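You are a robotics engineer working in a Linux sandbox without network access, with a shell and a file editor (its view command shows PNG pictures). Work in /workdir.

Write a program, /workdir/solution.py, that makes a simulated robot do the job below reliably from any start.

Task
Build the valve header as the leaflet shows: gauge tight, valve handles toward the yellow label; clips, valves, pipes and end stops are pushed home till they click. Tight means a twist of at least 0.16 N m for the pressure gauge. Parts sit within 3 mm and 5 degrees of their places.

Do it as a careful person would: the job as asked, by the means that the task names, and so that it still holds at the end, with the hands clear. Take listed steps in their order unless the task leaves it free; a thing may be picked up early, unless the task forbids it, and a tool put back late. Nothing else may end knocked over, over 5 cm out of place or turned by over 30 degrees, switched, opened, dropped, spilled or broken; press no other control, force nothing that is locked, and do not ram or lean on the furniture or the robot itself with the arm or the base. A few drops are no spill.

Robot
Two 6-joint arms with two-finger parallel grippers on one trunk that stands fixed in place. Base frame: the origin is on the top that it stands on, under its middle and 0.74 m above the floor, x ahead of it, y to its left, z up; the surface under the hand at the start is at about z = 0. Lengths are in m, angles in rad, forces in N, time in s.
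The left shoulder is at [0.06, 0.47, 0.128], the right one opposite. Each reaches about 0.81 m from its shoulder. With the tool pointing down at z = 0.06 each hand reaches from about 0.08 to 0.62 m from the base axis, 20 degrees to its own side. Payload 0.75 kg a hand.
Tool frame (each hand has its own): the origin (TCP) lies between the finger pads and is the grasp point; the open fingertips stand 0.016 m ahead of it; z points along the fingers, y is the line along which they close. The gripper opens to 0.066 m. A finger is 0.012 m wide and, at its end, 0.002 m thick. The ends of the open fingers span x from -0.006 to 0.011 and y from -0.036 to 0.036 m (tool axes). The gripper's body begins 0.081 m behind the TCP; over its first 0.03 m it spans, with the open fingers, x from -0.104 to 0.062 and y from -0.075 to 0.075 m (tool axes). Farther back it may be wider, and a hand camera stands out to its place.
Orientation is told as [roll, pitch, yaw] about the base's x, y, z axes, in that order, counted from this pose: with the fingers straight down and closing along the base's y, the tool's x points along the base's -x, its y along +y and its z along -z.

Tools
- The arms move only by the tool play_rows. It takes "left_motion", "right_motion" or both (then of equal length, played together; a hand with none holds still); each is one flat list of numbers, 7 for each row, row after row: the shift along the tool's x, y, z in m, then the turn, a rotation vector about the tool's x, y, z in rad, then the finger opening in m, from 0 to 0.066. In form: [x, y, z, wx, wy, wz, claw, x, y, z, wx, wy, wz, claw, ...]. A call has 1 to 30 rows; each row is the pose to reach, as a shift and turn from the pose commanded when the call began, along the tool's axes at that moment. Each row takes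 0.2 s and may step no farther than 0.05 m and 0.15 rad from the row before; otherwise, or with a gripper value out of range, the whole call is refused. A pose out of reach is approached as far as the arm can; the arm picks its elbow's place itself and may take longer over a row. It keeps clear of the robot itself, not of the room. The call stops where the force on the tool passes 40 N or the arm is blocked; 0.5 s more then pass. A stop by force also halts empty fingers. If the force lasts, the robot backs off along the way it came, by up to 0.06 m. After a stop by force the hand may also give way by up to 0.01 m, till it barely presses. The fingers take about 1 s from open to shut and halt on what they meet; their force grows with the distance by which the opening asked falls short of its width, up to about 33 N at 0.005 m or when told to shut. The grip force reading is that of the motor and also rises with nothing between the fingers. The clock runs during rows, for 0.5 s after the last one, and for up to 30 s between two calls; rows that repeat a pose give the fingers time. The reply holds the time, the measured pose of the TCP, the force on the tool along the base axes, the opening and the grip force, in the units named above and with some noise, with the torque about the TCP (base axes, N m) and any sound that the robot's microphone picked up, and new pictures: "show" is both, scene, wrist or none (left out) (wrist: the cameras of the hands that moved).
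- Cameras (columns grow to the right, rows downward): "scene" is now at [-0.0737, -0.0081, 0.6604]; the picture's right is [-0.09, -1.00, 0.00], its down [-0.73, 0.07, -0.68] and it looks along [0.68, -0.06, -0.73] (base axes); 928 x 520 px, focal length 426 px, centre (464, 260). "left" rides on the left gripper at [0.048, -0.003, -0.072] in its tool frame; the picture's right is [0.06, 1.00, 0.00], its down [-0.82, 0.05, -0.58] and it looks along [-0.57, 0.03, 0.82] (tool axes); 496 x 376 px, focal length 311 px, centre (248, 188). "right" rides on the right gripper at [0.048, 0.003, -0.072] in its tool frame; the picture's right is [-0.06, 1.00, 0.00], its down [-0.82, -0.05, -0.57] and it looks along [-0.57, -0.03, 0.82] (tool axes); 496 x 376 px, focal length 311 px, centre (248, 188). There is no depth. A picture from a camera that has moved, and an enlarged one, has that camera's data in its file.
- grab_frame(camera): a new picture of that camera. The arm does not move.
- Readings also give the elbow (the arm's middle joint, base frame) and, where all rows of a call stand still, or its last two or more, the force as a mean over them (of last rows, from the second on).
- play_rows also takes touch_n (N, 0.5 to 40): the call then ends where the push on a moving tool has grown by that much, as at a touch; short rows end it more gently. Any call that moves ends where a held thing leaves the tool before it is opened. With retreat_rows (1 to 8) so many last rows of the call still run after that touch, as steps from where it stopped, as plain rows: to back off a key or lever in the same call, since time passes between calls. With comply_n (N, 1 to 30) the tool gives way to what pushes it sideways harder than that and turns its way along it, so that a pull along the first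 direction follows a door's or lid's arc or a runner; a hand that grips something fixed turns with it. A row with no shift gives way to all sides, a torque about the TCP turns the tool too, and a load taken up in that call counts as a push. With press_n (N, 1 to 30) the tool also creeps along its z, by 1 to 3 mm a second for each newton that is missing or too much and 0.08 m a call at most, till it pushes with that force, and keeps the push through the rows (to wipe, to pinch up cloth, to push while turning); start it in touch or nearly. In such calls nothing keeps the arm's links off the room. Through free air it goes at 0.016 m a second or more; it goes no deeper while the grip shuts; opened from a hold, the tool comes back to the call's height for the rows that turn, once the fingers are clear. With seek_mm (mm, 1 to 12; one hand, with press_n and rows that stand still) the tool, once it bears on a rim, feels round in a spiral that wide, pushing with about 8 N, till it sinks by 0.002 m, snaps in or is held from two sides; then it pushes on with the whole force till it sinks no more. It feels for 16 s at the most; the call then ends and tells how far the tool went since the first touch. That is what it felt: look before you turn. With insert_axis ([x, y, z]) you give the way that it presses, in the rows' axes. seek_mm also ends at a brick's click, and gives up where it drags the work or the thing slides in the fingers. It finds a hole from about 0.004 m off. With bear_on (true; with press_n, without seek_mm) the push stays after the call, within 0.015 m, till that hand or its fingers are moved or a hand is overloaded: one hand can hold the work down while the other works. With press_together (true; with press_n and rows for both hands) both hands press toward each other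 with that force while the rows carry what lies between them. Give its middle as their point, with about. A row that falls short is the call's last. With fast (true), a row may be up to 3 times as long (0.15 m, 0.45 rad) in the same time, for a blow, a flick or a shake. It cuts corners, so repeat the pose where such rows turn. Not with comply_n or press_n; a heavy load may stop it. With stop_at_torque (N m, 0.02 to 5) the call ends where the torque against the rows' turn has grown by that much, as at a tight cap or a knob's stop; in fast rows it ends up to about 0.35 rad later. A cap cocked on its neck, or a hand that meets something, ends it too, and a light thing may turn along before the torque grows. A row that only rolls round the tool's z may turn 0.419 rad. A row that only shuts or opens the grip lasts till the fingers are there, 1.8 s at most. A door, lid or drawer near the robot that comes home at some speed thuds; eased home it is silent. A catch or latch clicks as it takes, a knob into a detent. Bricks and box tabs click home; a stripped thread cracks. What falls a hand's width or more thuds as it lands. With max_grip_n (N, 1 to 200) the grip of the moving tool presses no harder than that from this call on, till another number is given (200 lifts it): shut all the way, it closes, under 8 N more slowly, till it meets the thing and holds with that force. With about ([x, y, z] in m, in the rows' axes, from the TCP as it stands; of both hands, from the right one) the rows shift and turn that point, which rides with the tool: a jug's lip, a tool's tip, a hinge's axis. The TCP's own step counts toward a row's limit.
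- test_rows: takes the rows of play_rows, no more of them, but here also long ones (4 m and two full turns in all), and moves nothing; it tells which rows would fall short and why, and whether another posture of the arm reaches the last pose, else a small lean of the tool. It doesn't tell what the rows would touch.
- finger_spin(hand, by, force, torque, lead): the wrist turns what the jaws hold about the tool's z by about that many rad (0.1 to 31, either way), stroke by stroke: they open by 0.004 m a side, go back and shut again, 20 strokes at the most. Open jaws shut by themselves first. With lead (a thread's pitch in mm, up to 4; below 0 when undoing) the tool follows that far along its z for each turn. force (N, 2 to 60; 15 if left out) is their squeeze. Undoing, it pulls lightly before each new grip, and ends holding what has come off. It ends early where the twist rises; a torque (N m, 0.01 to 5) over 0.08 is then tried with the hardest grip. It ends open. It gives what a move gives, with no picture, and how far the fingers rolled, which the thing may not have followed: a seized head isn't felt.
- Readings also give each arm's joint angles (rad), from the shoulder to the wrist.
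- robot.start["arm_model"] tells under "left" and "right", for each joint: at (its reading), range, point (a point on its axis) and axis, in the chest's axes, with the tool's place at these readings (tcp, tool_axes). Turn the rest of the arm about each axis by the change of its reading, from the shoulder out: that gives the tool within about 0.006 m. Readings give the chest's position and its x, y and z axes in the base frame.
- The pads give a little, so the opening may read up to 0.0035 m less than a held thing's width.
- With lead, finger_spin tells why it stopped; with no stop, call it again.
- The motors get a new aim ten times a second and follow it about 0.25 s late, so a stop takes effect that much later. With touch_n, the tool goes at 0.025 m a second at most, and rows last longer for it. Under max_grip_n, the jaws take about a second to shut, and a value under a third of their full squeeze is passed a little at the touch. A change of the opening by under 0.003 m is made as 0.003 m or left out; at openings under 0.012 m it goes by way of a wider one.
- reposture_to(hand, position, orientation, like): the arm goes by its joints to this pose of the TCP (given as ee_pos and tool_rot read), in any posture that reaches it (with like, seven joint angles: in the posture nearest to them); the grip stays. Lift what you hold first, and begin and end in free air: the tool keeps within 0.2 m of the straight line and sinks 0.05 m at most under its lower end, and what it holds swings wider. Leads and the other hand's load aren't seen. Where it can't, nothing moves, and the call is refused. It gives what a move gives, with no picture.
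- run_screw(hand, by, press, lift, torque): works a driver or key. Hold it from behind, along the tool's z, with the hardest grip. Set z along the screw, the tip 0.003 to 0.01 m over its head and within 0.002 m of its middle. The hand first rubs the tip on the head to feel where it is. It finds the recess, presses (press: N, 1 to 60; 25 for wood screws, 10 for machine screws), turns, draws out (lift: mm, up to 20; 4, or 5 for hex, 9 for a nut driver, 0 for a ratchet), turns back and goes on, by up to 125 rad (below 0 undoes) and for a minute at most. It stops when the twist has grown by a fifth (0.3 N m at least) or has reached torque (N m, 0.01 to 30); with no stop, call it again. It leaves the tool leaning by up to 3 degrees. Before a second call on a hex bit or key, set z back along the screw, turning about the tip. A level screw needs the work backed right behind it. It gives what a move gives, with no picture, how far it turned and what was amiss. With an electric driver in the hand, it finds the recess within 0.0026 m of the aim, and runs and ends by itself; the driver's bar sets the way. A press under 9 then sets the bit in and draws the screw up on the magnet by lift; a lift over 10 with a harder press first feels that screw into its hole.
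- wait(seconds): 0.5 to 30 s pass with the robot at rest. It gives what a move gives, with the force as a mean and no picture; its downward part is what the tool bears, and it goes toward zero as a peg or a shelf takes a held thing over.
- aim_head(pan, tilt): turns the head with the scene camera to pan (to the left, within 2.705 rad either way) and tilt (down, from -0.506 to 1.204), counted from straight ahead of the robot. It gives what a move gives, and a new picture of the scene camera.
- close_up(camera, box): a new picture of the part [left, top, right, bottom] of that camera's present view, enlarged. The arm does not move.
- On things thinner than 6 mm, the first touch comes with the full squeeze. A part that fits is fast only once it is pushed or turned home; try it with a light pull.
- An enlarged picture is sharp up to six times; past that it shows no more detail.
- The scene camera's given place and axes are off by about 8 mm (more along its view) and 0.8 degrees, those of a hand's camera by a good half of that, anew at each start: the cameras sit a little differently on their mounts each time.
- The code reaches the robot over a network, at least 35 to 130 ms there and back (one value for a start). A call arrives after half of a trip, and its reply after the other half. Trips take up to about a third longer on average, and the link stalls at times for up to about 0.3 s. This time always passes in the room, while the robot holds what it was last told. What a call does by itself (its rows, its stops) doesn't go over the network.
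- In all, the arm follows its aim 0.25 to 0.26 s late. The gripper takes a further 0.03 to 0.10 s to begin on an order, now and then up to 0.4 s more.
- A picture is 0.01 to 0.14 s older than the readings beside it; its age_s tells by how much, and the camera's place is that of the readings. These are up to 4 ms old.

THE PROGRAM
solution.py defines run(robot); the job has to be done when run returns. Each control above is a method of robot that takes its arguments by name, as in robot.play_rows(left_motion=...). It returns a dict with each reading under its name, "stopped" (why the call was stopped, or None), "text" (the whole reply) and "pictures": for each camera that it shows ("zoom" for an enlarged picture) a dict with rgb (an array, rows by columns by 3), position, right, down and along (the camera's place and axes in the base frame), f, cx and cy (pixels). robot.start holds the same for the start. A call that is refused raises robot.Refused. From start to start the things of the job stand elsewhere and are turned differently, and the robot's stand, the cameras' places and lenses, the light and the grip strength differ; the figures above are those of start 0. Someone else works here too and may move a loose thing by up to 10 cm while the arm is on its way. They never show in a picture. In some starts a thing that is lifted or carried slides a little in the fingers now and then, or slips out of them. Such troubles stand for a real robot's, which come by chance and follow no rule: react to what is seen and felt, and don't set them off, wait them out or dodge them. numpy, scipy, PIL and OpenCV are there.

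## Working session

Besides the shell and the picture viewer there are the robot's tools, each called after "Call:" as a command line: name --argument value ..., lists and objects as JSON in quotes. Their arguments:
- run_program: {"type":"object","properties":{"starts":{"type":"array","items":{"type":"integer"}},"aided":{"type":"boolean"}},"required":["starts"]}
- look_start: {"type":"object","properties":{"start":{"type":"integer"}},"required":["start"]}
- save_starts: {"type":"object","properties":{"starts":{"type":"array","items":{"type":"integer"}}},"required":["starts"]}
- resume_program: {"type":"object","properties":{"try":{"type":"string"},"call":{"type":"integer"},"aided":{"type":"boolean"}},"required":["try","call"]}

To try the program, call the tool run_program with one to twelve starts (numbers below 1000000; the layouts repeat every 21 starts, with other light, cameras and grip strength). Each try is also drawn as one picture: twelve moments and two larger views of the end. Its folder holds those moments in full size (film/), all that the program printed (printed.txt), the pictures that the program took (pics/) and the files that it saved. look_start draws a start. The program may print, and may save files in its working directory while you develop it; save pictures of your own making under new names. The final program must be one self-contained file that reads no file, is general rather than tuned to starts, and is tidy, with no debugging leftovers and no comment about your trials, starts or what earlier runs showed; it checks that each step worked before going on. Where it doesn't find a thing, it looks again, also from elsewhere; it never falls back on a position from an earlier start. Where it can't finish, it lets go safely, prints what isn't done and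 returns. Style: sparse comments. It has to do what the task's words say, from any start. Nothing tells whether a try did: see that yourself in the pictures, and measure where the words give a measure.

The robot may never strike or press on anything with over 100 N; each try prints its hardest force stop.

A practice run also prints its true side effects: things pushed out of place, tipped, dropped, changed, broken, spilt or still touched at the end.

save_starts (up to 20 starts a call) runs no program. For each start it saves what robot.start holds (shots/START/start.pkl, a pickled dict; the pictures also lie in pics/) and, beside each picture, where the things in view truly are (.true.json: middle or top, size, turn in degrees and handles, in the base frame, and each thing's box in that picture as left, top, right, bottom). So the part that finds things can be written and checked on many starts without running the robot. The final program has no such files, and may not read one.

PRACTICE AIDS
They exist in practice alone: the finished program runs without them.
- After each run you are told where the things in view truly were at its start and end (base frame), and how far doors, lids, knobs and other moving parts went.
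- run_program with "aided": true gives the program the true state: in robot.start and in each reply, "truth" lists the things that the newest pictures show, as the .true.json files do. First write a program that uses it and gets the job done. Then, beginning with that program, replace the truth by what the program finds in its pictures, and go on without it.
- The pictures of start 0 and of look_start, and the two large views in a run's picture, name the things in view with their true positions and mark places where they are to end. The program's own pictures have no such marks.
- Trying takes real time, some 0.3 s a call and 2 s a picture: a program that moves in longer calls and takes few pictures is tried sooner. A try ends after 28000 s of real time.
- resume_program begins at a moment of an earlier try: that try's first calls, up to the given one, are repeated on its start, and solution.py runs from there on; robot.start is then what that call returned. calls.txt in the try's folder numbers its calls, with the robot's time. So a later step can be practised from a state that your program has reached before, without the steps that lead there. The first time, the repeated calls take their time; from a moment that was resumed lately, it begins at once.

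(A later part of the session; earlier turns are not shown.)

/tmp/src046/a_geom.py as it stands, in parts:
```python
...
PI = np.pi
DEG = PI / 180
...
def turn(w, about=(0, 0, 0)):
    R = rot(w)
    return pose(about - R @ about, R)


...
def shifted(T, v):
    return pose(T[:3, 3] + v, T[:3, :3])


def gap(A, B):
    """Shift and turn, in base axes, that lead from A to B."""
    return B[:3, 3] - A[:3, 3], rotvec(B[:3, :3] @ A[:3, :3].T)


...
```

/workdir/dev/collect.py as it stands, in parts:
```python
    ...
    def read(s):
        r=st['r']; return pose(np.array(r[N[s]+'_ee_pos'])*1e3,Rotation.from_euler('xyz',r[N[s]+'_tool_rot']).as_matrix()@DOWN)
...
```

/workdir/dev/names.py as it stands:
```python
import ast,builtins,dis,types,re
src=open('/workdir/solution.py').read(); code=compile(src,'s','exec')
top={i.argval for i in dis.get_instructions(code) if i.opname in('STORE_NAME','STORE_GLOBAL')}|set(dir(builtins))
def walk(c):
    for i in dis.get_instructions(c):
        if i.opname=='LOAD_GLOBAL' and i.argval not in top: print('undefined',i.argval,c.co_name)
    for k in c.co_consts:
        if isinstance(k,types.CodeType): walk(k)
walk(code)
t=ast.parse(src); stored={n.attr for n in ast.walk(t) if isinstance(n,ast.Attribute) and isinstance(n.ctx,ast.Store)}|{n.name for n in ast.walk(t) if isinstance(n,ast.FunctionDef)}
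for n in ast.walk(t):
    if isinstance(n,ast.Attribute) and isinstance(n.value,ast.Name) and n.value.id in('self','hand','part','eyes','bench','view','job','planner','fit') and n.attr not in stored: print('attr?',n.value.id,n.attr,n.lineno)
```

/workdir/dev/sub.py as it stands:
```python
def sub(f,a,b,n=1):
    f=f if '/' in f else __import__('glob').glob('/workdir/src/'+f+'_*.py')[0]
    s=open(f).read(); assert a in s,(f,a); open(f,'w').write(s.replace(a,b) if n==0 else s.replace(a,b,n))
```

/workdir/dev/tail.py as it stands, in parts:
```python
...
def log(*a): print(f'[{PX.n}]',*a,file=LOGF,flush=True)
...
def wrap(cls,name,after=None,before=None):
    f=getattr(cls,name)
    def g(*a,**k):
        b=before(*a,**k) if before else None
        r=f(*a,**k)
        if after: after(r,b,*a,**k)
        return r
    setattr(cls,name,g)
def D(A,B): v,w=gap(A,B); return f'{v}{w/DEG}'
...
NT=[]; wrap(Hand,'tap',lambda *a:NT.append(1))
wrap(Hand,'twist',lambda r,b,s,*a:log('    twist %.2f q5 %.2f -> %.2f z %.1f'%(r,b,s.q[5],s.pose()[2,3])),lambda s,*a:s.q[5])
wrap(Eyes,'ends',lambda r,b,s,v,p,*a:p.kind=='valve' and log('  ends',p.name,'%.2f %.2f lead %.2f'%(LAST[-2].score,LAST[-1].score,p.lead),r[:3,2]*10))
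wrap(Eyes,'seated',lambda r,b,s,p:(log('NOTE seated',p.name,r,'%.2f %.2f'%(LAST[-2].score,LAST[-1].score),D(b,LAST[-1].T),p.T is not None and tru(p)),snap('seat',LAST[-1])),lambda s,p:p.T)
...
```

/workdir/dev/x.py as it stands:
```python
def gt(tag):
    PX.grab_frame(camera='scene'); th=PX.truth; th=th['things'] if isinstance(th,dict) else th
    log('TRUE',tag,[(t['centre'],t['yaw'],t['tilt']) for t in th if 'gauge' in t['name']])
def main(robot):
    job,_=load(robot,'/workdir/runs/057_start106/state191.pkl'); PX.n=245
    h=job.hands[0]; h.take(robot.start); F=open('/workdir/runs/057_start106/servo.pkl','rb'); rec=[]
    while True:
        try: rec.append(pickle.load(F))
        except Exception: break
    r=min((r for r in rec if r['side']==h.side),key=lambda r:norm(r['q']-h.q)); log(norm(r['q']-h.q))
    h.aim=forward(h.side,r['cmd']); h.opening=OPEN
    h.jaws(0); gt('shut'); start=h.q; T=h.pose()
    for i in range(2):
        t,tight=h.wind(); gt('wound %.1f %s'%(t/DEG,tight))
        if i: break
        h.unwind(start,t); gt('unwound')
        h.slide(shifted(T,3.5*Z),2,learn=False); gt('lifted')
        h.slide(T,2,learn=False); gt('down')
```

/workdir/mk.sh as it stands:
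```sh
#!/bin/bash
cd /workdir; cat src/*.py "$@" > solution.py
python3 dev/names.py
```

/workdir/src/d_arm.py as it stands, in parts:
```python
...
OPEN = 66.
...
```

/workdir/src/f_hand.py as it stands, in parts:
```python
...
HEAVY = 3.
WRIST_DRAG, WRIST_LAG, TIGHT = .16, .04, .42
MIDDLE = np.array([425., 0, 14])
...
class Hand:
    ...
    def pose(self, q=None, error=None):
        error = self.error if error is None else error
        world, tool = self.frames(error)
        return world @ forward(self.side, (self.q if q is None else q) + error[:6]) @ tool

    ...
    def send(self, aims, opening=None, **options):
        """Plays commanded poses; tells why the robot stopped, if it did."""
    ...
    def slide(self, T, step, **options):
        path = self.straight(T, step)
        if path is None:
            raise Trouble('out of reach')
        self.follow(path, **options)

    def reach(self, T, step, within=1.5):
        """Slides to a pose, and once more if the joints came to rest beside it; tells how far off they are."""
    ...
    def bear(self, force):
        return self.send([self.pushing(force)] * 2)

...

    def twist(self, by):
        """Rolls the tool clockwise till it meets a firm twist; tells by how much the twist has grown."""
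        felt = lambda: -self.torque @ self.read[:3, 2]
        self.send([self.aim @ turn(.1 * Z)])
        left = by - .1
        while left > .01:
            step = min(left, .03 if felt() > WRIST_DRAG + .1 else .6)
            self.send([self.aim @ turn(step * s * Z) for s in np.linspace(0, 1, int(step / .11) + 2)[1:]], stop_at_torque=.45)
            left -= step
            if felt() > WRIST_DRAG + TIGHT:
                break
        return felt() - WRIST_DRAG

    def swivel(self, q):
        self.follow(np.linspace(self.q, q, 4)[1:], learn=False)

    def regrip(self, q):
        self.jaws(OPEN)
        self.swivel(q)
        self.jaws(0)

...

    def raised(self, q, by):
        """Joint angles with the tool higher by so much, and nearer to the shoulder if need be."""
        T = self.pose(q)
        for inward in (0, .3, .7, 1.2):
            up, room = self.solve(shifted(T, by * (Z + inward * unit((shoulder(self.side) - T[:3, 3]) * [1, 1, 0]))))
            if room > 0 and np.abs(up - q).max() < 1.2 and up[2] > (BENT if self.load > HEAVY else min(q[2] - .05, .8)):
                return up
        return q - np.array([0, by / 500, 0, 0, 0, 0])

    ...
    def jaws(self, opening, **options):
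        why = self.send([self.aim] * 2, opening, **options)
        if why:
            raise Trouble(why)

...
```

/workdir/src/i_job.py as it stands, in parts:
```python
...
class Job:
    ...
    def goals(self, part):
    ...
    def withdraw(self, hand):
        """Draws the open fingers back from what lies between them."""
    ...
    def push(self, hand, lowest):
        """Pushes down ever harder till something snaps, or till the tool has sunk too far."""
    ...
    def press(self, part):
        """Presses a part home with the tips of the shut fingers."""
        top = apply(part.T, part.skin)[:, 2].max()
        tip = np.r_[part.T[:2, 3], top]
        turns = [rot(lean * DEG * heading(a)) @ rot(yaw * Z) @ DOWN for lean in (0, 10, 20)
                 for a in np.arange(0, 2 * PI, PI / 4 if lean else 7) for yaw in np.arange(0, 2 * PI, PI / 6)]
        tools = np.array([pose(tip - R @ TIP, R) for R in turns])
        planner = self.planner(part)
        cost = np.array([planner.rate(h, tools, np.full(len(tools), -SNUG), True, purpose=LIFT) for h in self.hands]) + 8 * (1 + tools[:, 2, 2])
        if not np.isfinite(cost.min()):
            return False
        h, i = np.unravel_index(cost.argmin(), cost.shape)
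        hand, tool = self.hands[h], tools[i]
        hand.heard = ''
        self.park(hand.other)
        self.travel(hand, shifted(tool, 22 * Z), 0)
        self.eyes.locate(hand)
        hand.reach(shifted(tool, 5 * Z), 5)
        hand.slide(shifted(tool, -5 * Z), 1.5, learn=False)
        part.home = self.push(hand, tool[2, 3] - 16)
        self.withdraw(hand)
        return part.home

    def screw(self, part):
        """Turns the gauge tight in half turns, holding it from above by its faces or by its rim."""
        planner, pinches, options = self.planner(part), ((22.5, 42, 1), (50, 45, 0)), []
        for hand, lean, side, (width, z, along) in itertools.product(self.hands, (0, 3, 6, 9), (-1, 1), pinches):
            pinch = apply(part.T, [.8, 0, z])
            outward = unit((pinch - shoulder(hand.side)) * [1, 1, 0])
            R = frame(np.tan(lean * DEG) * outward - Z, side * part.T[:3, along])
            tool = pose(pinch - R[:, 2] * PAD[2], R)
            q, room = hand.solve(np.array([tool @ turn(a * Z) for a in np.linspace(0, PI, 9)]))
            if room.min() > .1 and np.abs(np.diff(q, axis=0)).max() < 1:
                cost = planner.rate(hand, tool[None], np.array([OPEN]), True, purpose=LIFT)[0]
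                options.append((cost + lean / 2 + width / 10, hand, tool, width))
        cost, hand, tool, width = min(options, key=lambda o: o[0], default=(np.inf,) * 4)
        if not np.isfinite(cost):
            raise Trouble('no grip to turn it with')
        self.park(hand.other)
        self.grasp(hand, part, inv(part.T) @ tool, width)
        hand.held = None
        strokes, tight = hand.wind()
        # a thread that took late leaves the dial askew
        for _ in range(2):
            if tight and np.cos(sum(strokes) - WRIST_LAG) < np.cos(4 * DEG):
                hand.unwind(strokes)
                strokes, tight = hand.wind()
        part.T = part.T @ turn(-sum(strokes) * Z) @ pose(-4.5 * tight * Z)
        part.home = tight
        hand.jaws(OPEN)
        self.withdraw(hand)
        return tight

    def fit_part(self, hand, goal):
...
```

Call:
resume_program --try "057_start106" --call 245 --aided true

```text
start 106: the program ran to its end; ended at 940 s after 185 calls; force stops 0; side effects: manifold gauge is still touched; picture: runs/059_start106/film.png
truly, at the start (base frame, m): brass header middle [0.598, -0.046, 0.037], turned -62.0 degrees; saddle clip middle [0.577, -0.353, 0.024], turned -30.0 degrees; saddle clip middle [0.592, 0.163, 0.024], turned -121.0 degrees; pressure gauge middle [0.608, 0.233, 0.025], turned -43.0 degrees; red push-fit valve middle [0.545, -0.236, 0.024], turned -165.0 degrees; white push-fit valve middle [0.508, -0.343, 0.024], turned 70.0 degrees; blue push-fit valve middle [0.312, -0.276, 0.021], turned -145.0 degrees; red pipe length middle [0.52, 0.185, 0.057], turned 90.0 degrees; white pipe length middle [0.445, 0.185, 0.057], turned 90.0 degrees; blue pipe length middle [0.37,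 0.185, 0.057], turned 90.0 degrees; red end stop middle [0.458, -0.373, 0.025], turned -87.0 degrees; white end stop middle [0.485, 0.283, 0.025], turned 134.0 degrees; blue end stop middle [0.435, -0.433, 0.011], turned 125.0 degrees; leaflet middle [0.199, -0.009, 0.133], turned 92.0 degrees; header mount middle [0.425, -0.05, 0.042], turned 90.0 degrees; valve header board middle [0.485, -0.05, 0.016], turned 90.0 degrees
truly, at the end (base frame, m): brass header middle [0.423, -0.056, 0.066], turned 90.0 degrees; saddle clip middle [0.423, -0.173, 0.068], turned -90.0 degrees; saddle clip middle [0.423, 0.077, 0.068], turned -90.0 degrees; pressure gauge middle [0.422, 0.039, 0.107], turned -20.0 degrees; red push-fit valve middle [0.544, -0.234, 0.024], turned -165.0 degrees; white push-fit valve middle [0.507, -0.342, 0.024], turned 70.0 degrees; blue push-fit valve middle [0.309, -0.275, 0.02], turned -143.0 degrees; red pipe length middle [0.519, 0.187, 0.057], turned 90.0 degrees; white pipe length middle [0.444, 0.187, 0.057], turned 90.0 degrees; blue pipe length middle [0.369, 0.187, 0.057], turned 90.0 degrees; red end stop middle [0.457, -0.371, 0.025], turned -87.0 degrees; white end stop middle [0.484, 0.285, 0.025], turned 133.0 degrees; blue end stop middle [0.435, -0.433, 0.011], turned 125.0 degrees; header mount middle [0.423, -0.048, 0.042], turned 90.0 degrees; valve header board middle [0.484, -0.048, 0.016], turned 90.0 degrees; leaflet middle [0.199, -0.009, 0.133], turned 92.0 degrees
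```

```bash
cd /workdir; grep -v "jaws\|bear 0" runs/059_start106/log.txt | cut -c1-150
```

```text
[245] 0.0019197971352185657
[247] TRUE shut [([0.424, 0.038, 0.111], 90.0, 0)]
[248]     bear 6 [-0.2  0.1 -0.1][-0.1 -0.  -0.1] F [-5.1  6.4  6.4] snap
[255]     twist 0.02 q5 2.52 -> -0.62 z 120.2
[259]     bear 2 [-0.2  0.1 -0.1][-0.   0.1 -0. ] F [-9.3 10.   0.9] snap
[266]     twist 0.02 q5 2.52 -> -0.61 z 125.6
[270]     bear 2 [-0.2  0.   0. ][0. 0. 0.] F [-4.2  5.4  1.9] snap
[277]     twist -0.05 q5 2.52 -> -0.62 z 114.9
[281]     bear 2 [-0.1  0.1 -0.1][-0.1 -0.   0. ] F [ 2.4 -1.6  7.3] snap
[288]     twist 0.03 q5 2.52 -> -0.61 z 123.5
[292]     bear 2 [ 0.  -0.  -0.1][-0.  0.  0.] F [-1.2  0.2  4.4] snap
[299]     twist 0.02 q5 2.52 -> -0.62 z 118.9
[303]     bear 2 [-0.2  0.  -0. ][-0.  -0.1  0. ] F [ 1.7 -0.6  6.1] snap
[311]     twist 0.18 q5 2.52 -> -0.61 z 121.9
[315]     bear 2 [-0.1 -0.  -0.1][-0.   0.1 -0. ] F [-6.6  7.5  2.5] snap
[323]     twist 0.56 q5 2.52 -> 2.24 z 125.7
[325] TRUE wound 1093.8 True [([0.422, 0.039, 0.107], 75.0, 1)]
[351] TRUE unwound [([0.421, 0.04, 0.112], 89.0, 3)]
[352]     slide [-3.7 -4.  -0.9][-0.3 -0.  -0.5] F [-4.9  4.2 -4.1] load 0.0
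[353] TRUE lifted [([0.421, 0.041, 0.115], 89.0, 3)]
[354]     slide [-2.9 -4.1  0.1][-0.4 -0.  -0.3] F [-0.8  1.5 -3.1] load 0.0
[355] TRUE down [([0.421, 0.041, 0.112], 89.0, 4)]
[356]     bear 6 [-0.4  0.  -0.9][0. 0. 0.] F [ 0.7 -0.6  9.4] snap
[363]     twist -0.01 q5 2.52 -> -0.62 z 118.9
[367]     bear 2 [0. 0. 0.][0. 0. 0.] F [-2.3  3.1  3.5] snap
[374]     twist 0.05 q5 2.52 -> -0.61 z 120.3
[378]     bear 2 [-0.1  0.   0. ][-0.1 -0.1  0. ] F [-2.4  4.1  1.9] snap
[385]     twist 0.01 q5 2.52 -> -0.62 z 120.1
[389]     bear 2 [-0.1 -0.   0. ][-0.   0.1 -0. ] F [-7.8 10.   1.2] snap
[396]     twist 0.04 q5 2.52 -> -0.61 z 122.6
[400]     bear 2 [ 0.  -0.  -0.1][-0.1  0.1 -0. ] F [-3.9  3.3  3.9] snap
[407]     twist 0.06 q5 2.52 -> -0.61 z 119.6
[411]     bear 2 [ 0.  0. -0.][0.  0.  0.1] F [-2.1  1.7  3.4] snap
[418]     twist 0.04 q5 2.52 -> -0.62 z 124.5
[422]     bear 2 [ 0.  -0.  -0.1][-0.  0.  0.] F [-2.3  3.   3.5] snap
[428]     twist 0.60 q5 2.52 -> 0.58 z 119.9
[430] TRUE wound 1188.9 True [([0.422, 0.039, 0.107], -20.0, 1)]
[430] END t=940 real=1295 robot=755
```

```bash
cd /workdir; cat > /tmp/e.py <<'E'
exec(open('dev/sub.py').read())
s=open('src/f_hand.py').read()
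a=s.index('    def swivel('); b=s.index('    def raised(')
s=s[:a]+'''    def regrip(self, aim):
        self.jaws(OPEN)
        self.send([aim])
        self.jaws(0)

    def wind(self):
        """Screws what the jaws hold in by half turns; tells how far it turned and whether it is tight."""
        rest, start = self.aim, self.q[5]
        self.bear(12)
        for n in range(10):
            if n:
                self.send([rest @ turn(HALF * Z)])
                self.regrip(rest)
            tight = self.twist(HALF) > TIGHT
            if tight:
                break
        return n * PI + abs(self.q[5] - start) - WRIST_LAG, tight

    def unwind(self, rest, turned):
        self.send([rest])
        for _ in range(int((turned + WRIST_LAG) / PI)):
            self.regrip(rest @ turn(HALF * Z))
            self.send([rest])

'''+s[b:]
s=s.replace("WRIST_DRAG, WRIST_LAG, TIGHT = .16, .04, .42","WRIST_DRAG, WRIST_LAG, TIGHT, HALF = .16, .04, .42, PI - .005")
open('src/f_hand.py','w').write(s)
s=open('dev/x.py').read()
s=s[:s.index("    h.jaws(0); gt")]+'''    h.jaws(0); gt('shut'); rest=h.aim
    wrap(Hand,'bear',lambda *a:gt('bear'))
    t,tight=h.wind(); gt('wound %.1f %s'%(t/DEG,tight))
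'''
open('dev/x.py','w').write(s)
E
python3 /tmp/e.py; ./mk.sh dev/tail.py dev/x.py
```

```text
(no output)
```

Call:
resume_program --try "057_start106" --call 245 --aided true

```text
start 106: the program ran to its end; ended at 701 s after 79 calls; force stops 0; side effects: manifold gauge is still touched; picture: runs/060_start106/film.png
truly, at the start (base frame, m): brass header middle [0.598, -0.046, 0.037], turned -62.0 degrees; saddle clip middle [0.577, -0.353, 0.024], turned -30.0 degrees; saddle clip middle [0.592, 0.163, 0.024], turned -121.0 degrees; pressure gauge middle [0.608, 0.233, 0.025], turned -43.0 degrees; red push-fit valve middle [0.545, -0.236, 0.024], turned -165.0 degrees; white push-fit valve middle [0.508, -0.343, 0.024], turned 70.0 degrees; blue push-fit valve middle [0.312, -0.276, 0.021], turned -145.0 degrees; red pipe length middle [0.52, 0.185, 0.057], turned 90.0 degrees; white pipe length middle [0.445, 0.185, 0.057], turned 90.0 degrees; blue pipe length middle [0.37, 0.185, 0.057], turned 90.0 degrees; red end stop middle [0.458, -0.373, 0.025], turned -87.0 degrees; white end stop middle [0.485, 0.283, 0.025], turned 134.0 degrees; blue end stop middle [0.435, -0.433, 0.011], turned 125.0 degrees; leaflet middle [0.199, -0.009, 0.133], turned 92.0 degrees; header mount middle [0.425, -0.05, 0.042], turned 90.0 degrees; valve header board middle [0.485, -0.05, 0.016], turned 90.0 degrees
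truly, at the end (base frame, m): brass header middle [0.423, -0.057, 0.066], turned 90.0 degrees; saddle clip middle [0.424, -0.174, 0.068], turned -90.0 degrees; saddle clip middle [0.424, 0.076, 0.068], turned -90.0 degrees; pressure gauge middle [0.423, 0.038, 0.107], turned 75.0 degrees; red push-fit valve middle [0.545, -0.236, 0.024], turned -165.0 degrees; white push-fit valve middle [0.508, -0.343, 0.024], turned 70.0 degrees; blue push-fit valve middle [0.311, -0.276, 0.021], turned -144.0 degrees; red pipe length middle [0.52, 0.185, 0.057], turned 90.0 degrees; white pipe length middle [0.445, 0.185, 0.057], turned 90.0 degrees; blue pipe length middle [0.37, 0.185, 0.057], turned 90.0 degrees; red end stop middle [0.458, -0.373, 0.025], turned -87.0 degrees; white end stop middle [0.485, 0.283, 0.025], turned 133.0 degrees; blue end stop middle [0.435, -0.433, 0.011], turned 125.0 degrees; header mount middle [0.424, -0.049, 0.042], turned 90.0 degrees; valve header board middle [0.485, -0.05, 0.016], turned 90.0 degrees; leaflet middle [0.199, -0.009, 0.133], turned 92.0 degrees
```

```bash
cd /workdir; grep -v "jaws\|bear 0" runs/060_start106/log.txt | cut -c1-150
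```

```text
[245] 0.0019197971352185657
[247] TRUE shut [([0.424, 0.038, 0.111], 90.0, 0)]
[248]     bear 12 [-0.1  0.3 -0.1][-0.2  0.1 -0.1] F [ 3.6 -3.4 18.7] snap
[249] TRUE bear [([0.424, 0.038, 0.111], 90.0, 0)]
[256]     twist -0.01 q5 2.52 -> -0.61 z 118.6
[257]    ! play_rows  ['heard: pop']
[258]    ! play_rows  ['heard: snap']
[267]     twist 0.03 q5 2.52 -> -0.60 z 122.0
[278]     twist 0.02 q5 2.52 -> -0.61 z 121.0
[289]     twist 0.00 q5 2.52 -> -0.60 z 121.7
[300]     twist 0.04 q5 2.52 -> -0.61 z 120.9
[311]     twist 0.15 q5 2.52 -> -0.59 z 122.3
[323]     twist 0.53 q5 2.52 -> 2.24 z 120.3
[324] TRUE wound 1093.8 True [([0.423, 0.038, 0.107], 75.0, 1)]
[324] END t=701 real=288 robot=287
```

```bash
cd /workdir; grep -h "heard" runs/0[45]*/log.txt | sed 's/.*heard: //' | sort | uniq -c | sort -rn | head -20; grep -n "heard: .*pop" runs/0[345]*/log.txt | head -20; grep -n "pop" src/*.py
```

```text
    391 snap']
      1 thud']
runs/039_start45/log.txt:582:[588]    ! play_rows  ['heard: pop, pop']
runs/039_start48/log.txt:556:[611]    ! play_rows  ['heard: pop']
```

```bash
cd /workdir; cat > /tmp/e.py <<'E'
exec(open('dev/sub.py').read())
s=open('src/f_hand.py').read()
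a=s.index('    def regrip('); b=s.index('    def raised(')
s=s[:a]+'''    def roll(self, by, rise=0.):
        self.send([shifted(self.aim, rise * s * Z) @ turn(by * s * Z) for s in (.5, 1)])

    def regrip(self, by, height):
        self.bear(0)
        self.jaws(OPEN)
        self.roll(by, height - self.pose()[2, 3])
        self.jaws(0)

    def wind(self):
        """Screws what the jaws hold in by half turns; returns the turn of each stroke and whether it is tight."""
        strokes, tight, height = [], False, self.pose()[2, 3]
        while not tight and len(strokes) < 10:
            if strokes:
                self.regrip(-PI, height)
            self.bear(2 if strokes else 6)
            start = self.q[5]
            tight = self.twist(PI) > TIGHT
            strokes.append(abs(self.q[5] - start))
        self.bear(0)
        return strokes, tight

    def unwind(self, strokes):
        height = self.pose()[2, 3]
        self.roll(-strokes[-1])
        for _ in strokes[1:]:
            self.regrip(PI, height)
            self.roll(-PI - WRIST_LAG / 4)

'''+s[b:]
s=s.replace("WRIST_DRAG, WRIST_LAG, TIGHT, HALF = .16, .04, .42, PI - .005","WRIST_DRAG, WRIST_LAG, TIGHT = .16, .04, .42")
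open('src/f_hand.py','w').write(s)
s=open('dev/x.py').read()
s=s[:s.index("    h.jaws(0); gt")]+'''    T=shifted(h.pose(),np.array([.5,-1.6,.6])); h.reach(T,1,.5)
    wrap(Hand,'regrip',lambda r,b,s,*a:log('   regrip',(s.pose()-T)[:3,3]))
    h.jaws(0); gt('shut'); log(D(T,h.pose()))
    st,tight=h.wind(); gt('wound %.1f %s'%((sum(st)-WRIST_LAG)/DEG,tight))
    h.unwind(st); gt('unwound'); h.bear(0); h.jaws(OPEN); gt('open'); h.reach(T,1,.5); h.jaws(0); gt('shut')
    h.slide(shifted(h.pose(),3*Z),1,learn=False); gt('lifted'); h.jaws(OPEN); gt('dropped'); h.reach(T,1,.5); h.jaws(0); gt('shut')
    st,tight=h.wind(); gt('wound %.1f %s'%((sum(st)-WRIST_LAG)/DEG,tight))
'''
open('dev/x.py','w').write(s)
E
python3 /tmp/e.py; ./mk.sh dev/tail.py dev/x.py
```

```text
(no output)
```

Call:
resume_program --try "057_start106" --call 245 --aided true

```text
start 106: the program ran to its end; ended at 957 s after 221 calls; force stops 0; side effects: manifold gauge is still touched; picture: runs/061_start106/film.png
truly, at the start (base frame, m): brass header middle [0.598, -0.046, 0.037], turned -62.0 degrees; saddle clip middle [0.577, -0.353, 0.024], turned -30.0 degrees; saddle clip middle [0.592, 0.163, 0.024], turned -121.0 degrees; pressure gauge middle [0.608, 0.233, 0.025], turned -43.0 degrees; red push-fit valve middle [0.545, -0.236, 0.024], turned -165.0 degrees; white push-fit valve middle [0.508, -0.343, 0.024], turned 70.0 degrees; blue push-fit valve middle [0.312, -0.276, 0.021], turned -145.0 degrees; red pipe length middle [0.52, 0.185, 0.057], turned 90.0 degrees; white pipe length middle [0.445, 0.185, 0.057], turned 90.0 degrees; blue pipe length middle [0.37, 0.185, 0.057], turned 90.0 degrees; red end stop middle [0.458, -0.373, 0.025], turned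 -87.0 degrees; white end stop middle [0.485, 0.283, 0.025], turned 134.0 degrees; blue end stop middle [0.435, -0.433, 0.011], turned 125.0 degrees; leaflet middle [0.199, -0.009, 0.133], turned 92.0 degrees; header mount middle [0.425, -0.05, 0.042], turned 90.0 degrees; valve header board middle [0.485, -0.05, 0.016], turned 90.0 degrees
truly, at the end (base frame, m): brass header middle [0.423, -0.057, 0.066], turned 90.0 degrees; saddle clip middle [0.424, -0.174, 0.068], turned -90.0 degrees; saddle clip middle [0.424, 0.076, 0.068], turned -90.0 degrees; pressure gauge middle [0.422, 0.038, 0.107], turned 77.0 degrees; red push-fit valve middle [0.545, -0.236, 0.024], turned -165.0 degrees; white push-fit valve middle [0.508, -0.343, 0.024], turned 70.0 degrees; blue push-fit valve middle [0.31, -0.276, 0.02], turned -143.0 degrees; red pipe length middle [0.52, 0.185, 0.057], turned 90.0 degrees; white pipe length middle [0.445, 0.185, 0.057], turned 90.0 degrees; blue pipe length middle [0.37, 0.185, 0.057], turned 90.0 degrees; red end stop middle [0.457, -0.373, 0.025], turned -87.0 degrees; white end stop middle [0.485, 0.283, 0.025], turned 133.0 degrees; blue end stop middle [0.435, -0.433, 0.011], turned 125.0 degrees; header mount middle [0.424, -0.049, 0.042], turned 90.0 degrees; valve header board middle [0.485, -0.05, 0.016], turned 90.0 degrees; leaflet middle [0.199, -0.009, 0.133], turned 92.0 degrees
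```

```bash
cd /workdir; grep -v "jaws\|bear" runs/061_start106/log.txt | cut -c1-150
```

```text
[245] 0.0019197971352185657
[246]     slide [-0.   1.1 -0.7][ 0.3  0.3 -0. ] F [-6.4  6.9 -3.3] load 0.0
[247]     slide [ 1.2 -0.6 -0.7][-0.2 -0.1  0. ] F [  8.3 -10.4   3.1] load 0.0
[249] TRUE shut [([0.425, 0.038, 0.111], 90.0, 0)]
[249] [ 0.4  0.  -0.1][-0.   0.1  0. ]
[257]     twist 0.03 q5 2.52 -> -0.61 z 120.6
[261]    regrip [-1.3 -2.3 -0.6]
[269]     twist 0.02 q5 2.52 -> -0.61 z 120.2
[273]    regrip [-1.4 -1.5 -0.1]
[281]     twist 0.03 q5 2.53 -> -0.60 z 120.4
[285]    regrip [-1.2 -0.4  1.6]
[293]     twist -0.02 q5 2.54 -> -0.59 z 122.1
[297]    regrip [-1.2 -3.  -0.7]
[305]     twist 0.01 q5 2.54 -> -0.58 z 119.9
[309]    regrip [-1.4  0.4  0.4]
[318]     twist 0.15 q5 2.55 -> -0.57 z 121.5
[322]    regrip [-1.9 -1.9 -0.2]
[333]     twist 0.65 q5 2.57 -> 2.22 z 121.7
[335] TRUE wound 1093.9 True [([0.422, 0.038, 0.107], 75.0, 2)]
[340]    regrip [-2.9  0.2 -0.4]
[345]    regrip [-3.  -0.9  2.4]
[350]    regrip [-2.6  0.2 -0.3]
[355]    regrip [-2.4 -1.1  2.5]
[360]    regrip [-2.6 -0.4 -2.3]
[365]    regrip [-3.4 -0.3 -1.6]
[367] TRUE unwound [([0.423, 0.038, 0.111], 93.0, 1)]
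[370] TRUE open [([0.424, 0.038, 0.111], 93.0, 0)]
[371]     slide [1.1 1.6 0.9][ 0.1 -0.1 -0. ] F [ 1.1 -1.   0.7] load 0.0
[372]     slide [-0.  -0.5 -0.4][-0.2  0.2  0.1] F [ 7.1 -8.1  2.2] load 0.0
[374] TRUE shut [([0.424, 0.038, 0.111], 89.0, 0)]
[375]     slide [-0.3  0.  -0. ][ 0.1  0.  -0. ] F [ 7.3 -9.3  4.1] load 0.0
[376] TRUE lifted [([0.424, 0.038, 0.114], 89.0, 1)]
[378] TRUE dropped [([0.424, 0.038, 0.111], 91.0, 0)]
[379]     slide [ 1.1  2.6 -1.8][0.4 0.2 0.2] F [-7.   8.8 -4.5] load 0.0
[380]     slide [ 0.1 -1.8  2.1][-0.3 -0.4 -0.2] F [ 2.6 -2.4  0.2] load 0.0
[382] TRUE shut [([0.424, 0.038, 0.111], 90.0, 1)]
[390]     twist 0.02 q5 2.52 -> -0.61 z 122.6
[394]    regrip [-2.  -0.5  2.9]
[402]     twist 0.02 q5 2.52 -> -0.61 z 123.4
[406]    regrip [-2.  -2.7  1.2]
[414]     twist 0.00 q5 2.53 -> -0.60 z 121.9
[418]    regrip [-1.5 -0.9  0.8]
[426]     twist 0.03 q5 2.54 -> -0.59 z 121.4
[430]    regrip [-1.9 -1.  -0.7]
[438]     twist -0.02 q5 2.54 -> -0.59 z 119.8
[442]    regrip [-2.3 -1.1 -0.9]
[451]     twist 0.16 q5 2.55 -> -0.58 z 119.5
[455]    regrip [-2.  -1.3  2.6]
[464]     twist 0.54 q5 2.56 -> 2.27 z 124.7
[466] TRUE wound 1090.7 True [([0.422, 0.038, 0.107], 77.0, 2)]
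[466] END t=956 real=828 robot=826
```

```bash
cd /workdir; cat > /tmp/e.py <<'E'
s=open('dev/x.py').read()
s=s[:s.index("    T=shifted(h.pose()")]+'''    h.jaws(0); gt('shut'); h.roll(-.5); gt('back')
    st,tight=h.wind(); gt('wound %.1f %s'%((sum(st)-WRIST_LAG)/DEG,tight))
    h.unwind(st); gt('unwound'); h.roll(.25); gt('on')
    st,tight=h.wind(); gt('wound %.1f %s'%((sum(st)-WRIST_LAG)/DEG,tight))
'''
s=s.replace('-.5','-.4')
open('dev/x.py','w').write(s)
E
python3 /tmp/e.py; ./mk.sh dev/tail.py dev/x.py
```

```text
(no output)
```

Call:
resume_program --try "057_start106" --call 245 --aided true

```text
start 106: the program ran to its end; ended at 933 s after 202 calls; force stops 0; side effects: manifold gauge is still touched; picture: runs/062_start106/film.png
truly, at the start (base frame, m): brass header middle [0.598, -0.046, 0.037], turned -62.0 degrees; saddle clip middle [0.577, -0.353, 0.024], turned -30.0 degrees; saddle clip middle [0.592, 0.163, 0.024], turned -121.0 degrees; pressure gauge middle [0.608, 0.233, 0.025], turned -43.0 degrees; red push-fit valve middle [0.545, -0.236, 0.024], turned -165.0 degrees; white push-fit valve middle [0.508, -0.343, 0.024], turned 70.0 degrees; blue push-fit valve middle [0.312, -0.276, 0.021], turned -145.0 degrees; red pipe length middle [0.52, 0.185, 0.057], turned 90.0 degrees; white pipe length middle [0.445, 0.185, 0.057], turned 90.0 degrees; blue pipe length middle [0.37, 0.185, 0.057], turned 90.0 degrees; red end stop middle [0.458, -0.373, 0.025], turned -87.0 degrees; white end stop middle [0.485, 0.283, 0.025], turned 134.0 degrees; blue end stop middle [0.435, -0.433, 0.011], turned 125.0 degrees; leaflet middle [0.199, -0.009, 0.133], turned 92.0 degrees; header mount middle [0.425,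 -0.05, 0.042], turned 90.0 degrees; valve header board middle [0.485, -0.05, 0.016], turned 90.0 degrees
truly, at the end (base frame, m): brass header middle [0.424, -0.057, 0.066], turned 90.0 degrees; saddle clip middle [0.424, -0.174, 0.068], turned -90.0 degrees; saddle clip middle [0.424, 0.076, 0.068], turned -90.0 degrees; pressure gauge middle [0.424, 0.038, 0.107], turned 99.0 degrees; red push-fit valve middle [0.545, -0.236, 0.024], turned -165.0 degrees; white push-fit valve middle [0.508, -0.343, 0.024], turned 70.0 degrees; blue push-fit valve middle [0.31, -0.276, 0.02], turned -143.0 degrees; red pipe length middle [0.52, 0.185, 0.057], turned 90.0 degrees; white pipe length middle [0.445, 0.185, 0.057], turned 90.0 degrees; blue pipe length middle [0.37, 0.185, 0.057], turned 90.0 degrees; red end stop middle [0.458, -0.373, 0.025], turned -87.0 degrees; white end stop middle [0.485, 0.283, 0.025], turned 133.0 degrees; blue end stop middle [0.435, -0.433, 0.011], turned 125.0 degrees; header mount middle [0.424, -0.049, 0.042], turned 90.0 degrees; valve header board middle [0.485, -0.05, 0.016], turned 90.0 degrees; leaflet middle [0.199, -0.009, 0.133], turned 92.0 degrees
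```

```bash
cd /workdir; grep -v "jaws\|bear" runs/062_start106/log.txt | cut -c1-150
```

```text
[245] 0.0019197971352185657
[247] TRUE shut [([0.424, 0.038, 0.111], 90.0, 0)]
[249] TRUE back [([0.425, 0.038, 0.112], 113.0, 2)]
[252]    ! play_rows  ['heard: pop, pop']
[253]    ! play_rows  ['heard: snap, snap']
[257]     twist -0.01 q5 2.92 -> -0.22 z 120.3
[269]     twist 0.01 q5 2.92 -> -0.21 z 120.7
[281]     twist 0.00 q5 2.93 -> -0.20 z 121.6
[293]     twist 0.01 q5 2.94 -> -0.19 z 123.3
[305]     twist -0.05 q5 2.94 -> -0.19 z 124.6
[318]     twist 0.16 q5 2.94 -> -0.19 z 120.7
[333]     twist 0.60 q5 2.95 -> 2.61 z 121.8
[335] TRUE wound 1094.0 True [([0.424, 0.038, 0.107], 97.0, 0)]
[367] TRUE unwound [([0.425, 0.037, 0.111], 114.0, 1)]
[369] TRUE on [([0.424, 0.037, 0.111], 100.0, 1)]
[377]     twist -0.01 q5 2.69 -> -0.44 z 124.8
[389]     twist 0.01 q5 2.70 -> -0.44 z 125.6
[401]     twist 0.02 q5 2.70 -> -0.43 z 127.3
[413]     twist 0.05 q5 2.70 -> -0.43 z 124.0
[425]     twist 0.01 q5 2.71 -> -0.43 z 125.0
[438]     twist 0.28 q5 2.71 -> -0.42 z 124.1
[445]     twist 0.72 q5 2.72 -> 2.62 z 128.7
[447] TRUE wound 1080.1 True [([0.424, 0.038, 0.107], 99.0, 0)]
[447] END t=933 real=736 robot=735
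```

```bash
cd /workdir; ls runs/057_start104/state*; cat > /tmp/e.py <<'E'
s=open('dev/x.py').read()
s=s[:s.index("    h.jaws(0); gt('shut')")]+'''    h.jaws(0); gt('shut'); h.roll(-.4); gt('back')
    st,tight=h.wind(); gt('wound %.1f %s'%((sum(st)-WRIST_LAG)/DEG,tight))
'''
import glob
st=max((f for f in glob.glob('runs/057_start104/state*') if int(f.split('state')[1][:-4])<200),key=lambda f:int(f.split('state')[1][:-4]))
s=s.replace('runs/057_start106/state191.pkl',st).replace('start106','start104').replace('PX.n=245','PX.n=203')
open('dev/x.py','w').write(s)
E
python3 /tmp/e.py; ./mk.sh dev/tail.py dev/x.py; cat dev/x.py
```

```text
runs/057_start104/state117.pkl
runs/057_start104/state145.pkl
runs/057_start104/state172.pkl
runs/057_start104/state286.pkl
runs/057_start104/state30.pkl
runs/057_start104/state339.pkl
runs/057_start104/state389.pkl
runs/057_start104/state465.pkl
runs/057_start104/state497.pkl
runs/057_start104/state532.pkl
runs/057_start104/state561.pkl
runs/057_start104/state592.pkl
runs/057_start104/state621.pkl
runs/057_start104/state674.pkl
def gt(tag):
    PX.grab_frame(camera='scene'); th=PX.truth; th=th['things'] if isinstance(th,dict) else th
    log('TRUE',tag,[(t['centre'],t['yaw'],t['tilt']) for t in th if 'gauge' in t['name']])
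def main(robot):
    job,_=load(robot,'/workdir/runs/057_start104/state172.pkl'); PX.n=203
    h=job.hands[0]; h.take(robot.start); F=open('/workdir/runs/057_start104/servo.pkl','rb'); rec=[]
    while True:
        try: rec.append(pickle.load(F))
        except Exception: break
    r=min((r for r in rec if r['side']==h.side),key=lambda r:norm(r['q']-h.q)); log(norm(r['q']-h.q))
    h.aim=forward(h.side,r['cmd']); h.opening=OPEN
    h.jaws(0); gt('shut'); h.roll(-.4); gt('back')
    st,tight=h.wind(); gt('wound %.1f %s'%((sum(st)-WRIST_LAG)/DEG,tight))
```

Call:
resume_program --try "057_start104" --call 203 --aided true

```text
start 104: the program ran to its end; ended at 643 s after 90 calls; force stops 0; side effects: manifold gauge is still touched; picture: runs/063_start104/film.png
truly, at the start (base frame, m): brass header middle [0.566, 0.094, 0.039], turned -85.0 degrees; saddle clip middle [0.558, -0.142, 0.024], turned -71.0 degrees; saddle clip middle [0.607, 0.312, 0.024], turned -72.0 degrees; pressure gauge middle [0.537, 0.349, 0.025], turned -168.0 degrees; red push-fit valve middle [0.59, -0.241, 0.024], turned 162.0 degrees; white push-fit valve middle [0.43, -0.237, 0.024], turned 163.0 degrees; blue push-fit valve middle [0.31, -0.113, 0.02], turned 139.0 degrees; red pipe length middle [0.52, 0.285, 0.057], turned 90.0 degrees; white pipe length middle [0.445, 0.285, 0.057], turned 90.0 degrees; blue pipe length middle [0.37, 0.285, 0.057], turned 90.0 degrees; red end stop middle [0.394, -0.327, 0.011], turned 56.0 degrees; white end stop middle [0.423, 0.454, 0.011], turned 65.0 degrees; blue end stop middle [0.529, -0.354, 0.011], turned 103.0 degrees; header mount middle [0.425, 0.05, 0.042], turned 90.0 degrees; leaflet middle [0.167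, 0.099, 0.133], turned 87.0 degrees; valve header board middle [0.485, 0.05, 0.016], turned 90.0 degrees
truly, at the end (base frame, m): brass header middle [0.425, 0.042, 0.066], turned 91.0 degrees; saddle clip middle [0.427, -0.075, 0.068], turned -89.0 degrees; saddle clip middle [0.422, 0.175, 0.068], turned -89.0 degrees; pressure gauge middle [0.423, 0.137, 0.107], turned 91.0 degrees; red push-fit valve middle [0.59, -0.241, 0.024], turned 162.0 degrees; white push-fit valve middle [0.43, -0.237, 0.024], turned 163.0 degrees; blue push-fit valve middle [0.309, -0.113, 0.02], turned 139.0 degrees; red pipe length middle [0.52, 0.285, 0.057], turned 90.0 degrees; white pipe length middle [0.445, 0.285, 0.057], turned 90.0 degrees; blue pipe length middle [0.37, 0.285, 0.057], turned 90.0 degrees; red end stop middle [0.394, -0.327, 0.011], turned 56.0 degrees; white end stop middle [0.423, 0.454, 0.011], turned 65.0 degrees; blue end stop middle [0.529, -0.354, 0.011], turned 103.0 degrees; header mount middle [0.425, 0.05, 0.042], turned 91.0 degrees; valve header board middle [0.485, 0.05, 0.016], turned 90.0 degrees; leaflet middle [0.167, 0.099, 0.133], turned 87.0 degrees
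```

```bash
cd /workdir; grep -v "jaws\|bear" runs/063_start104/log.txt | cut -c1-150
```

```text
[203] 0.0009099033503851763
[205] TRUE shut [([0.425, 0.137, 0.111], 90.0, 0)]
[207] TRUE back [([0.423, 0.136, 0.111], 94.0, 0)]
[215]     twist -0.04 q5 2.63 -> -0.51 z 120.9
[227]     twist 0.00 q5 2.63 -> -0.51 z 120.5
[239]     twist -0.07 q5 2.63 -> -0.50 z 120.2
[251]     twist -0.03 q5 2.64 -> -0.50 z 119.7
[263]     twist -0.01 q5 2.63 -> -0.51 z 119.3
[275]     twist 0.09 q5 2.63 -> -0.50 z 119.7
[291]     twist 0.61 q5 2.63 -> 2.26 z 120.4
[293] TRUE wound 1097.8 True [([0.423, 0.137, 0.107], 91.0, 0)]
[293] END t=643 real=672 robot=221
```

```bash
cd /workdir; cat > /tmp/e.py <<'E'
exec(open('dev/sub.py').read())
s=open('src/f_hand.py').read()
a=s.index('    def twist('); b=s.index('    def raised(')
s=s[:a]+'''    def rolled(self):
        return self.side * self.q[5]

    def roll(self, to, rise=0.):
        by = to - self.rolled()
        self.send([shifted(self.aim, rise * s * Z) @ turn(by * s * Z) for s in (.5, 1)])

    def twist(self, to, limit, stride):
        """Rolls the tool to an angle; tells whether it met a twist over the limit on its way."""
        way, left, step = np.sign(to - self.rolled()), abs(to - self.rolled()), min(.1, stride)
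        while left > .01:
            step = min(step, left)
            rows = [self.aim @ turn(way * step * s * Z) for s in np.linspace(0, 1, int(step / .11) + 2)[1:]]
            self.send(rows, **{'stop_at_torque': .45} if step > .1 else {})
            felt = -way * self.torque @ self.read[:3, 2] - WRIST_DRAG
            if felt > limit:
                return True
            left, step = left - step, .03 if felt > .1 else stride
        return False

    def regrip(self, roll, height):
        self.bear(0)
        self.jaws(OPEN)
        self.roll(roll, height - self.pose()[2, 3])
        self.jaws(0)

    def wind(self, zero):
        """Screws what the jaws hold in by half turns from a roll angle; tells how far, and whether it is tight."""
        height = self.pose()[2, 3]
        # a thread that has taken already resists this; any other takes that much after turning about
        self.twist(zero - LEAD_IN, .2, .07)
        for n in range(10):
            if n:
                self.regrip(zero, height)
            self.bear(2 if n else 4)
            tight = self.twist(zero + PI, TIGHT, .6)
            if tight:
                break
        self.bear(0)
        return n * PI + self.rolled() - zero - WRIST_LAG, tight

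    def unwind(self, zero, turned):
        height = self.pose()[2, 3]
        self.roll(zero)
        for _ in range(int((turned + WRIST_LAG) / PI)):
            self.regrip(zero + PI, height)
            self.bear(-3)
            self.roll(zero)

'''+s[b:]
s=s.replace("WRIST_DRAG, WRIST_LAG, TIGHT = .16, .04, .42","WRIST_DRAG, WRIST_LAG, TIGHT, LEAD_IN = .16, .04, .42, .245")
open('src/f_hand.py','w').write(s)
sub('i','''        strokes, tight = hand.wind()
        # a thread that took late leaves the dial askew
        for _ in range(2):
            if tight and np.cos(sum(strokes) - WRIST_LAG) < np.cos(4 * DEG):
                hand.unwind(strokes)
                strokes, tight = hand.wind()
        part.T = part.T @ turn(-sum(strokes) * Z) @ pose(-4.5 * tight * Z)
        part.home = tight
        hand.jaws(OPEN)
        self.withdraw(hand)
        return tight
''','''        goal, hand.heard = self.goals(part)[0], ''
        zero = hand.rolled() + gap(goal, part.T)[1][2]
        turned, tight = hand.wind(zero)
        for _ in range(2):
            if tight and np.cos(turned) < np.cos(4.5 * DEG):
                hand.unwind(zero, turned)
                turned, tight = hand.wind(zero)
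        part.T, part.home = goal @ turn(-turned * Z), tight
        hand.jaws(OPEN)
        self.withdraw(hand)
        self.secure(hand.heard)
        return tight

    def secure(self, heard):
        """Presses the clips home again if more were heard to pop out than to snap back."""
        loose = heard.count('pop') - heard.count('snap')
        for name in 2 * ('first clip', 'second clip'):
            if loose > 0:
                loose -= self.press(self.bench[name])
''')
sub('i','np.linspace(0, PI, 9)]))','np.linspace(-LEAD_IN, PI, 9)]))')
sub('i','''        part.home = self.push(hand, tool[2, 3] - 16)
        self.withdraw(hand)
        return part.home
''','''        snapped = self.push(hand, tool[2, 3] - 16)
        part.home = part.home or snapped
        self.withdraw(hand)
        return snapped
''')
sub('dev/tail.py',"wrap(Hand,'twist',lambda r,b,s,*a:log('    twist %.2f q5 %.2f -> %.2f z %.1f'%(r,b,s.q[5],s.pose()[2,3])),lambda s,*a:s.q[5])","wrap(Hand,'twist',lambda r,b,s,*a:log('    twist %.2f q5 %.2f -> %.2f z %.1f'%(abs(s.torque[2])-.16,b,s.q[5],s.pose()[2,3])),lambda s,*a:s.q[5])\nwrap(Hand,'wind',lambda r,b,s,*a:log('NOTE wound %.1f'%(r[0]/DEG),r[1]))")
sub('dev/tail.py',"p.kind=='valve' and log('  ends'","p.kind=='gauge' and log('  ends gauge lead %.2f'%p.lead) or p.kind=='valve' and log('  ends'")
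s=open('dev/x.py').read()
s=s[:s.index("    h.jaws(0); gt('shut')")]+'''    h.jaws(0); gt('shut'); zero=h.rolled()+3.5*DEG
    t,tight=h.wind(zero); gt('wound')
    h.unwind(zero,t); gt('unwound')
    t,tight=h.wind(zero-7*DEG); gt('wound')
    h.jaws(OPEN); job.withdraw(h); job.secure('pop')
'''
open('dev/x.py','w').write(s)
E
python3 /tmp/e.py; ./mk.sh dev/tail.py dev/x.py; cat dev/x.py | tail -6
```

```text
    h.aim=forward(h.side,r['cmd']); h.opening=OPEN
    h.jaws(0); gt('shut'); zero=h.rolled()+3.5*DEG
    t,tight=h.wind(zero); gt('wound')
    h.unwind(zero,t); gt('unwound')
    t,tight=h.wind(zero-7*DEG); gt('wound')
    h.jaws(OPEN); job.withdraw(h); job.secure('pop')
```

Call:
resume_program --try "057_start104" --call 203 --aided true

```text
start 104: the program ran to its end; ended at 849 s after 191 calls; force stops 0; side effects: none; picture: runs/064_start104/film.png
truly, at the start (base frame, m): brass header middle [0.566, 0.094, 0.039], turned -85.0 degrees; saddle clip middle [0.558, -0.142, 0.024], turned -71.0 degrees; saddle clip middle [0.607, 0.312, 0.024], turned -72.0 degrees; pressure gauge middle [0.537, 0.349, 0.025], turned -168.0 degrees; red push-fit valve middle [0.59, -0.241, 0.024], turned 162.0 degrees; white push-fit valve middle [0.43, -0.237, 0.024], turned 163.0 degrees; blue push-fit valve middle [0.31, -0.113, 0.02], turned 139.0 degrees; red pipe length middle [0.52, 0.285, 0.057], turned 90.0 degrees; white pipe length middle [0.445, 0.285, 0.057], turned 90.0 degrees; blue pipe length middle [0.37, 0.285, 0.057], turned 90.0 degrees; red end stop middle [0.394, -0.327, 0.011], turned 56.0 degrees; white end stop middle [0.423, 0.454, 0.011], turned 65.0 degrees; blue end stop middle [0.529, -0.354, 0.011],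 turned 103.0 degrees; header mount middle [0.425, 0.05, 0.042], turned 90.0 degrees; leaflet middle [0.167, 0.099, 0.133], turned 87.0 degrees; valve header board middle [0.485, 0.05, 0.016], turned 90.0 degrees
truly, at the end (base frame, m): brass header middle [0.425, 0.042, 0.066], turned 90.0 degrees; saddle clip middle [0.425, -0.075, 0.068], turned -90.0 degrees; saddle clip middle [0.426, 0.175, 0.068], turned -90.0 degrees; pressure gauge middle [0.425, 0.137, 0.107], turned 93.0 degrees; red push-fit valve middle [0.59, -0.241, 0.024], turned 162.0 degrees; white push-fit valve middle [0.43, -0.237, 0.024], turned 163.0 degrees; blue push-fit valve middle [0.309, -0.113, 0.02], turned 138.0 degrees; red pipe length middle [0.52, 0.285, 0.057], turned 90.0 degrees; white pipe length middle [0.445, 0.285, 0.057], turned 90.0 degrees; blue pipe length middle [0.37, 0.285, 0.057], turned 90.0 degrees; red end stop middle [0.394, -0.327, 0.011], turned 56.0 degrees; white end stop middle [0.423, 0.454, 0.011], turned 65.0 degrees; blue end stop middle [0.529, -0.354, 0.011], turned 103.0 degrees; header mount middle [0.425, 0.05, 0.042], turned 90.0 degrees; valve header board middle [0.485, 0.05, 0.016], turned 90.0 degrees; leaflet middle [0.167, 0.099, 0.133], turned 87.0 degrees
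, in view
    self.q = inverse(self.side, view.told @ inv(self.told_lens))[0]
                                                ^^^^^^^^^^^^^^
AttributeError: 'Hand' object has no attribute 'told_lens'
```

```bash
cd /workdir; grep -v "jaws\|bear [-024]" runs/064_start104/log.txt | cut -c1-150
```

```text
[203] 0.0009099033503851763
[205] TRUE shut [([0.425, 0.137, 0.111], 90.0, 0)]
[206]     twist 0.25 q5 2.27 -> 2.33 z 122.5
[214]     twist -0.01 q5 2.33 -> -0.92 z 121.4
[226]     twist -0.01 q5 2.21 -> -0.92 z 120.6
[238]     twist -0.06 q5 2.21 -> -0.92 z 120.6
[250]     twist -0.03 q5 2.21 -> -0.92 z 120.4
[262]     twist -0.01 q5 2.21 -> -0.92 z 120.8
[274]     twist 0.54 q5 2.21 -> -0.89 z 120.7
[275] NOTE wound 1075.9 True
[276] TRUE wound [([0.425, 0.137, 0.107], 90.0, 0)]
[308] TRUE unwound [([0.427, 0.134, 0.111], 86.0, 1)]
[314]     twist -0.04 q5 2.20 -> 2.58 z 126.4
[322]     twist -0.05 q5 2.58 -> -0.80 z 123.6
[334]     twist 0.03 q5 2.33 -> -0.80 z 123.7
[346]     twist -0.01 q5 2.33 -> -0.80 z 123.3
[358]     twist -0.04 q5 2.33 -> -0.80 z 124.2
[370]     twist 0.00 q5 2.33 -> -0.80 z 123.8
[382]     twist 0.26 q5 2.33 -> -0.79 z 123.4
[388]     twist 0.75 q5 2.33 -> 2.27 z 124.2
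[389] NOTE wound 1081.9 True
[390] TRUE wound [([0.425, 0.137, 0.107], 93.0, 0)]
[392]     slide [ 1.  -0.  -0.6][ 0.   0.1 -0.1] F [ 5.  -5.2  0.9] load 0.0
[394] Traceback (most recent call last):
  File "solution.py", line 2587, in run
    try: main(PX)
         ~~~~^^^^
  File "solution.py", line 2612, in main
                                   ~~~~~~~~~~^^^^^^^
  File "solution.py", line 2266, in secure
    loose -= self.press(self.bench[name])
             ~~~~~~~~~~^^^^^^^^^^^^^^^^^^
  File "solution.py", line 2222, in press
    self.eyes.locate(hand)
    ~~~~~~~~~~~~~~~~^^^^^^
  File "solution.py", line 2573, in g
    try: return f(s,*a,**k)
                ~^^^^^^^^^^
  File "solution.py", line 2480, in g
    r=f(*a,**k)
  File "solution.py", line 1845, in locate
    view = view or hand.view()
                   ~~~~~~~~~^^
  File "solution.py", line 1281, in view
    self.q = inverse(self.side, view.told @ inv(self.told_lens))[0]
                                                ^^^^^^^^^^^^^^
AttributeError: 'Hand' object has no attribute 'told_lens'

[394] END t=849 real=569 robot=565
```

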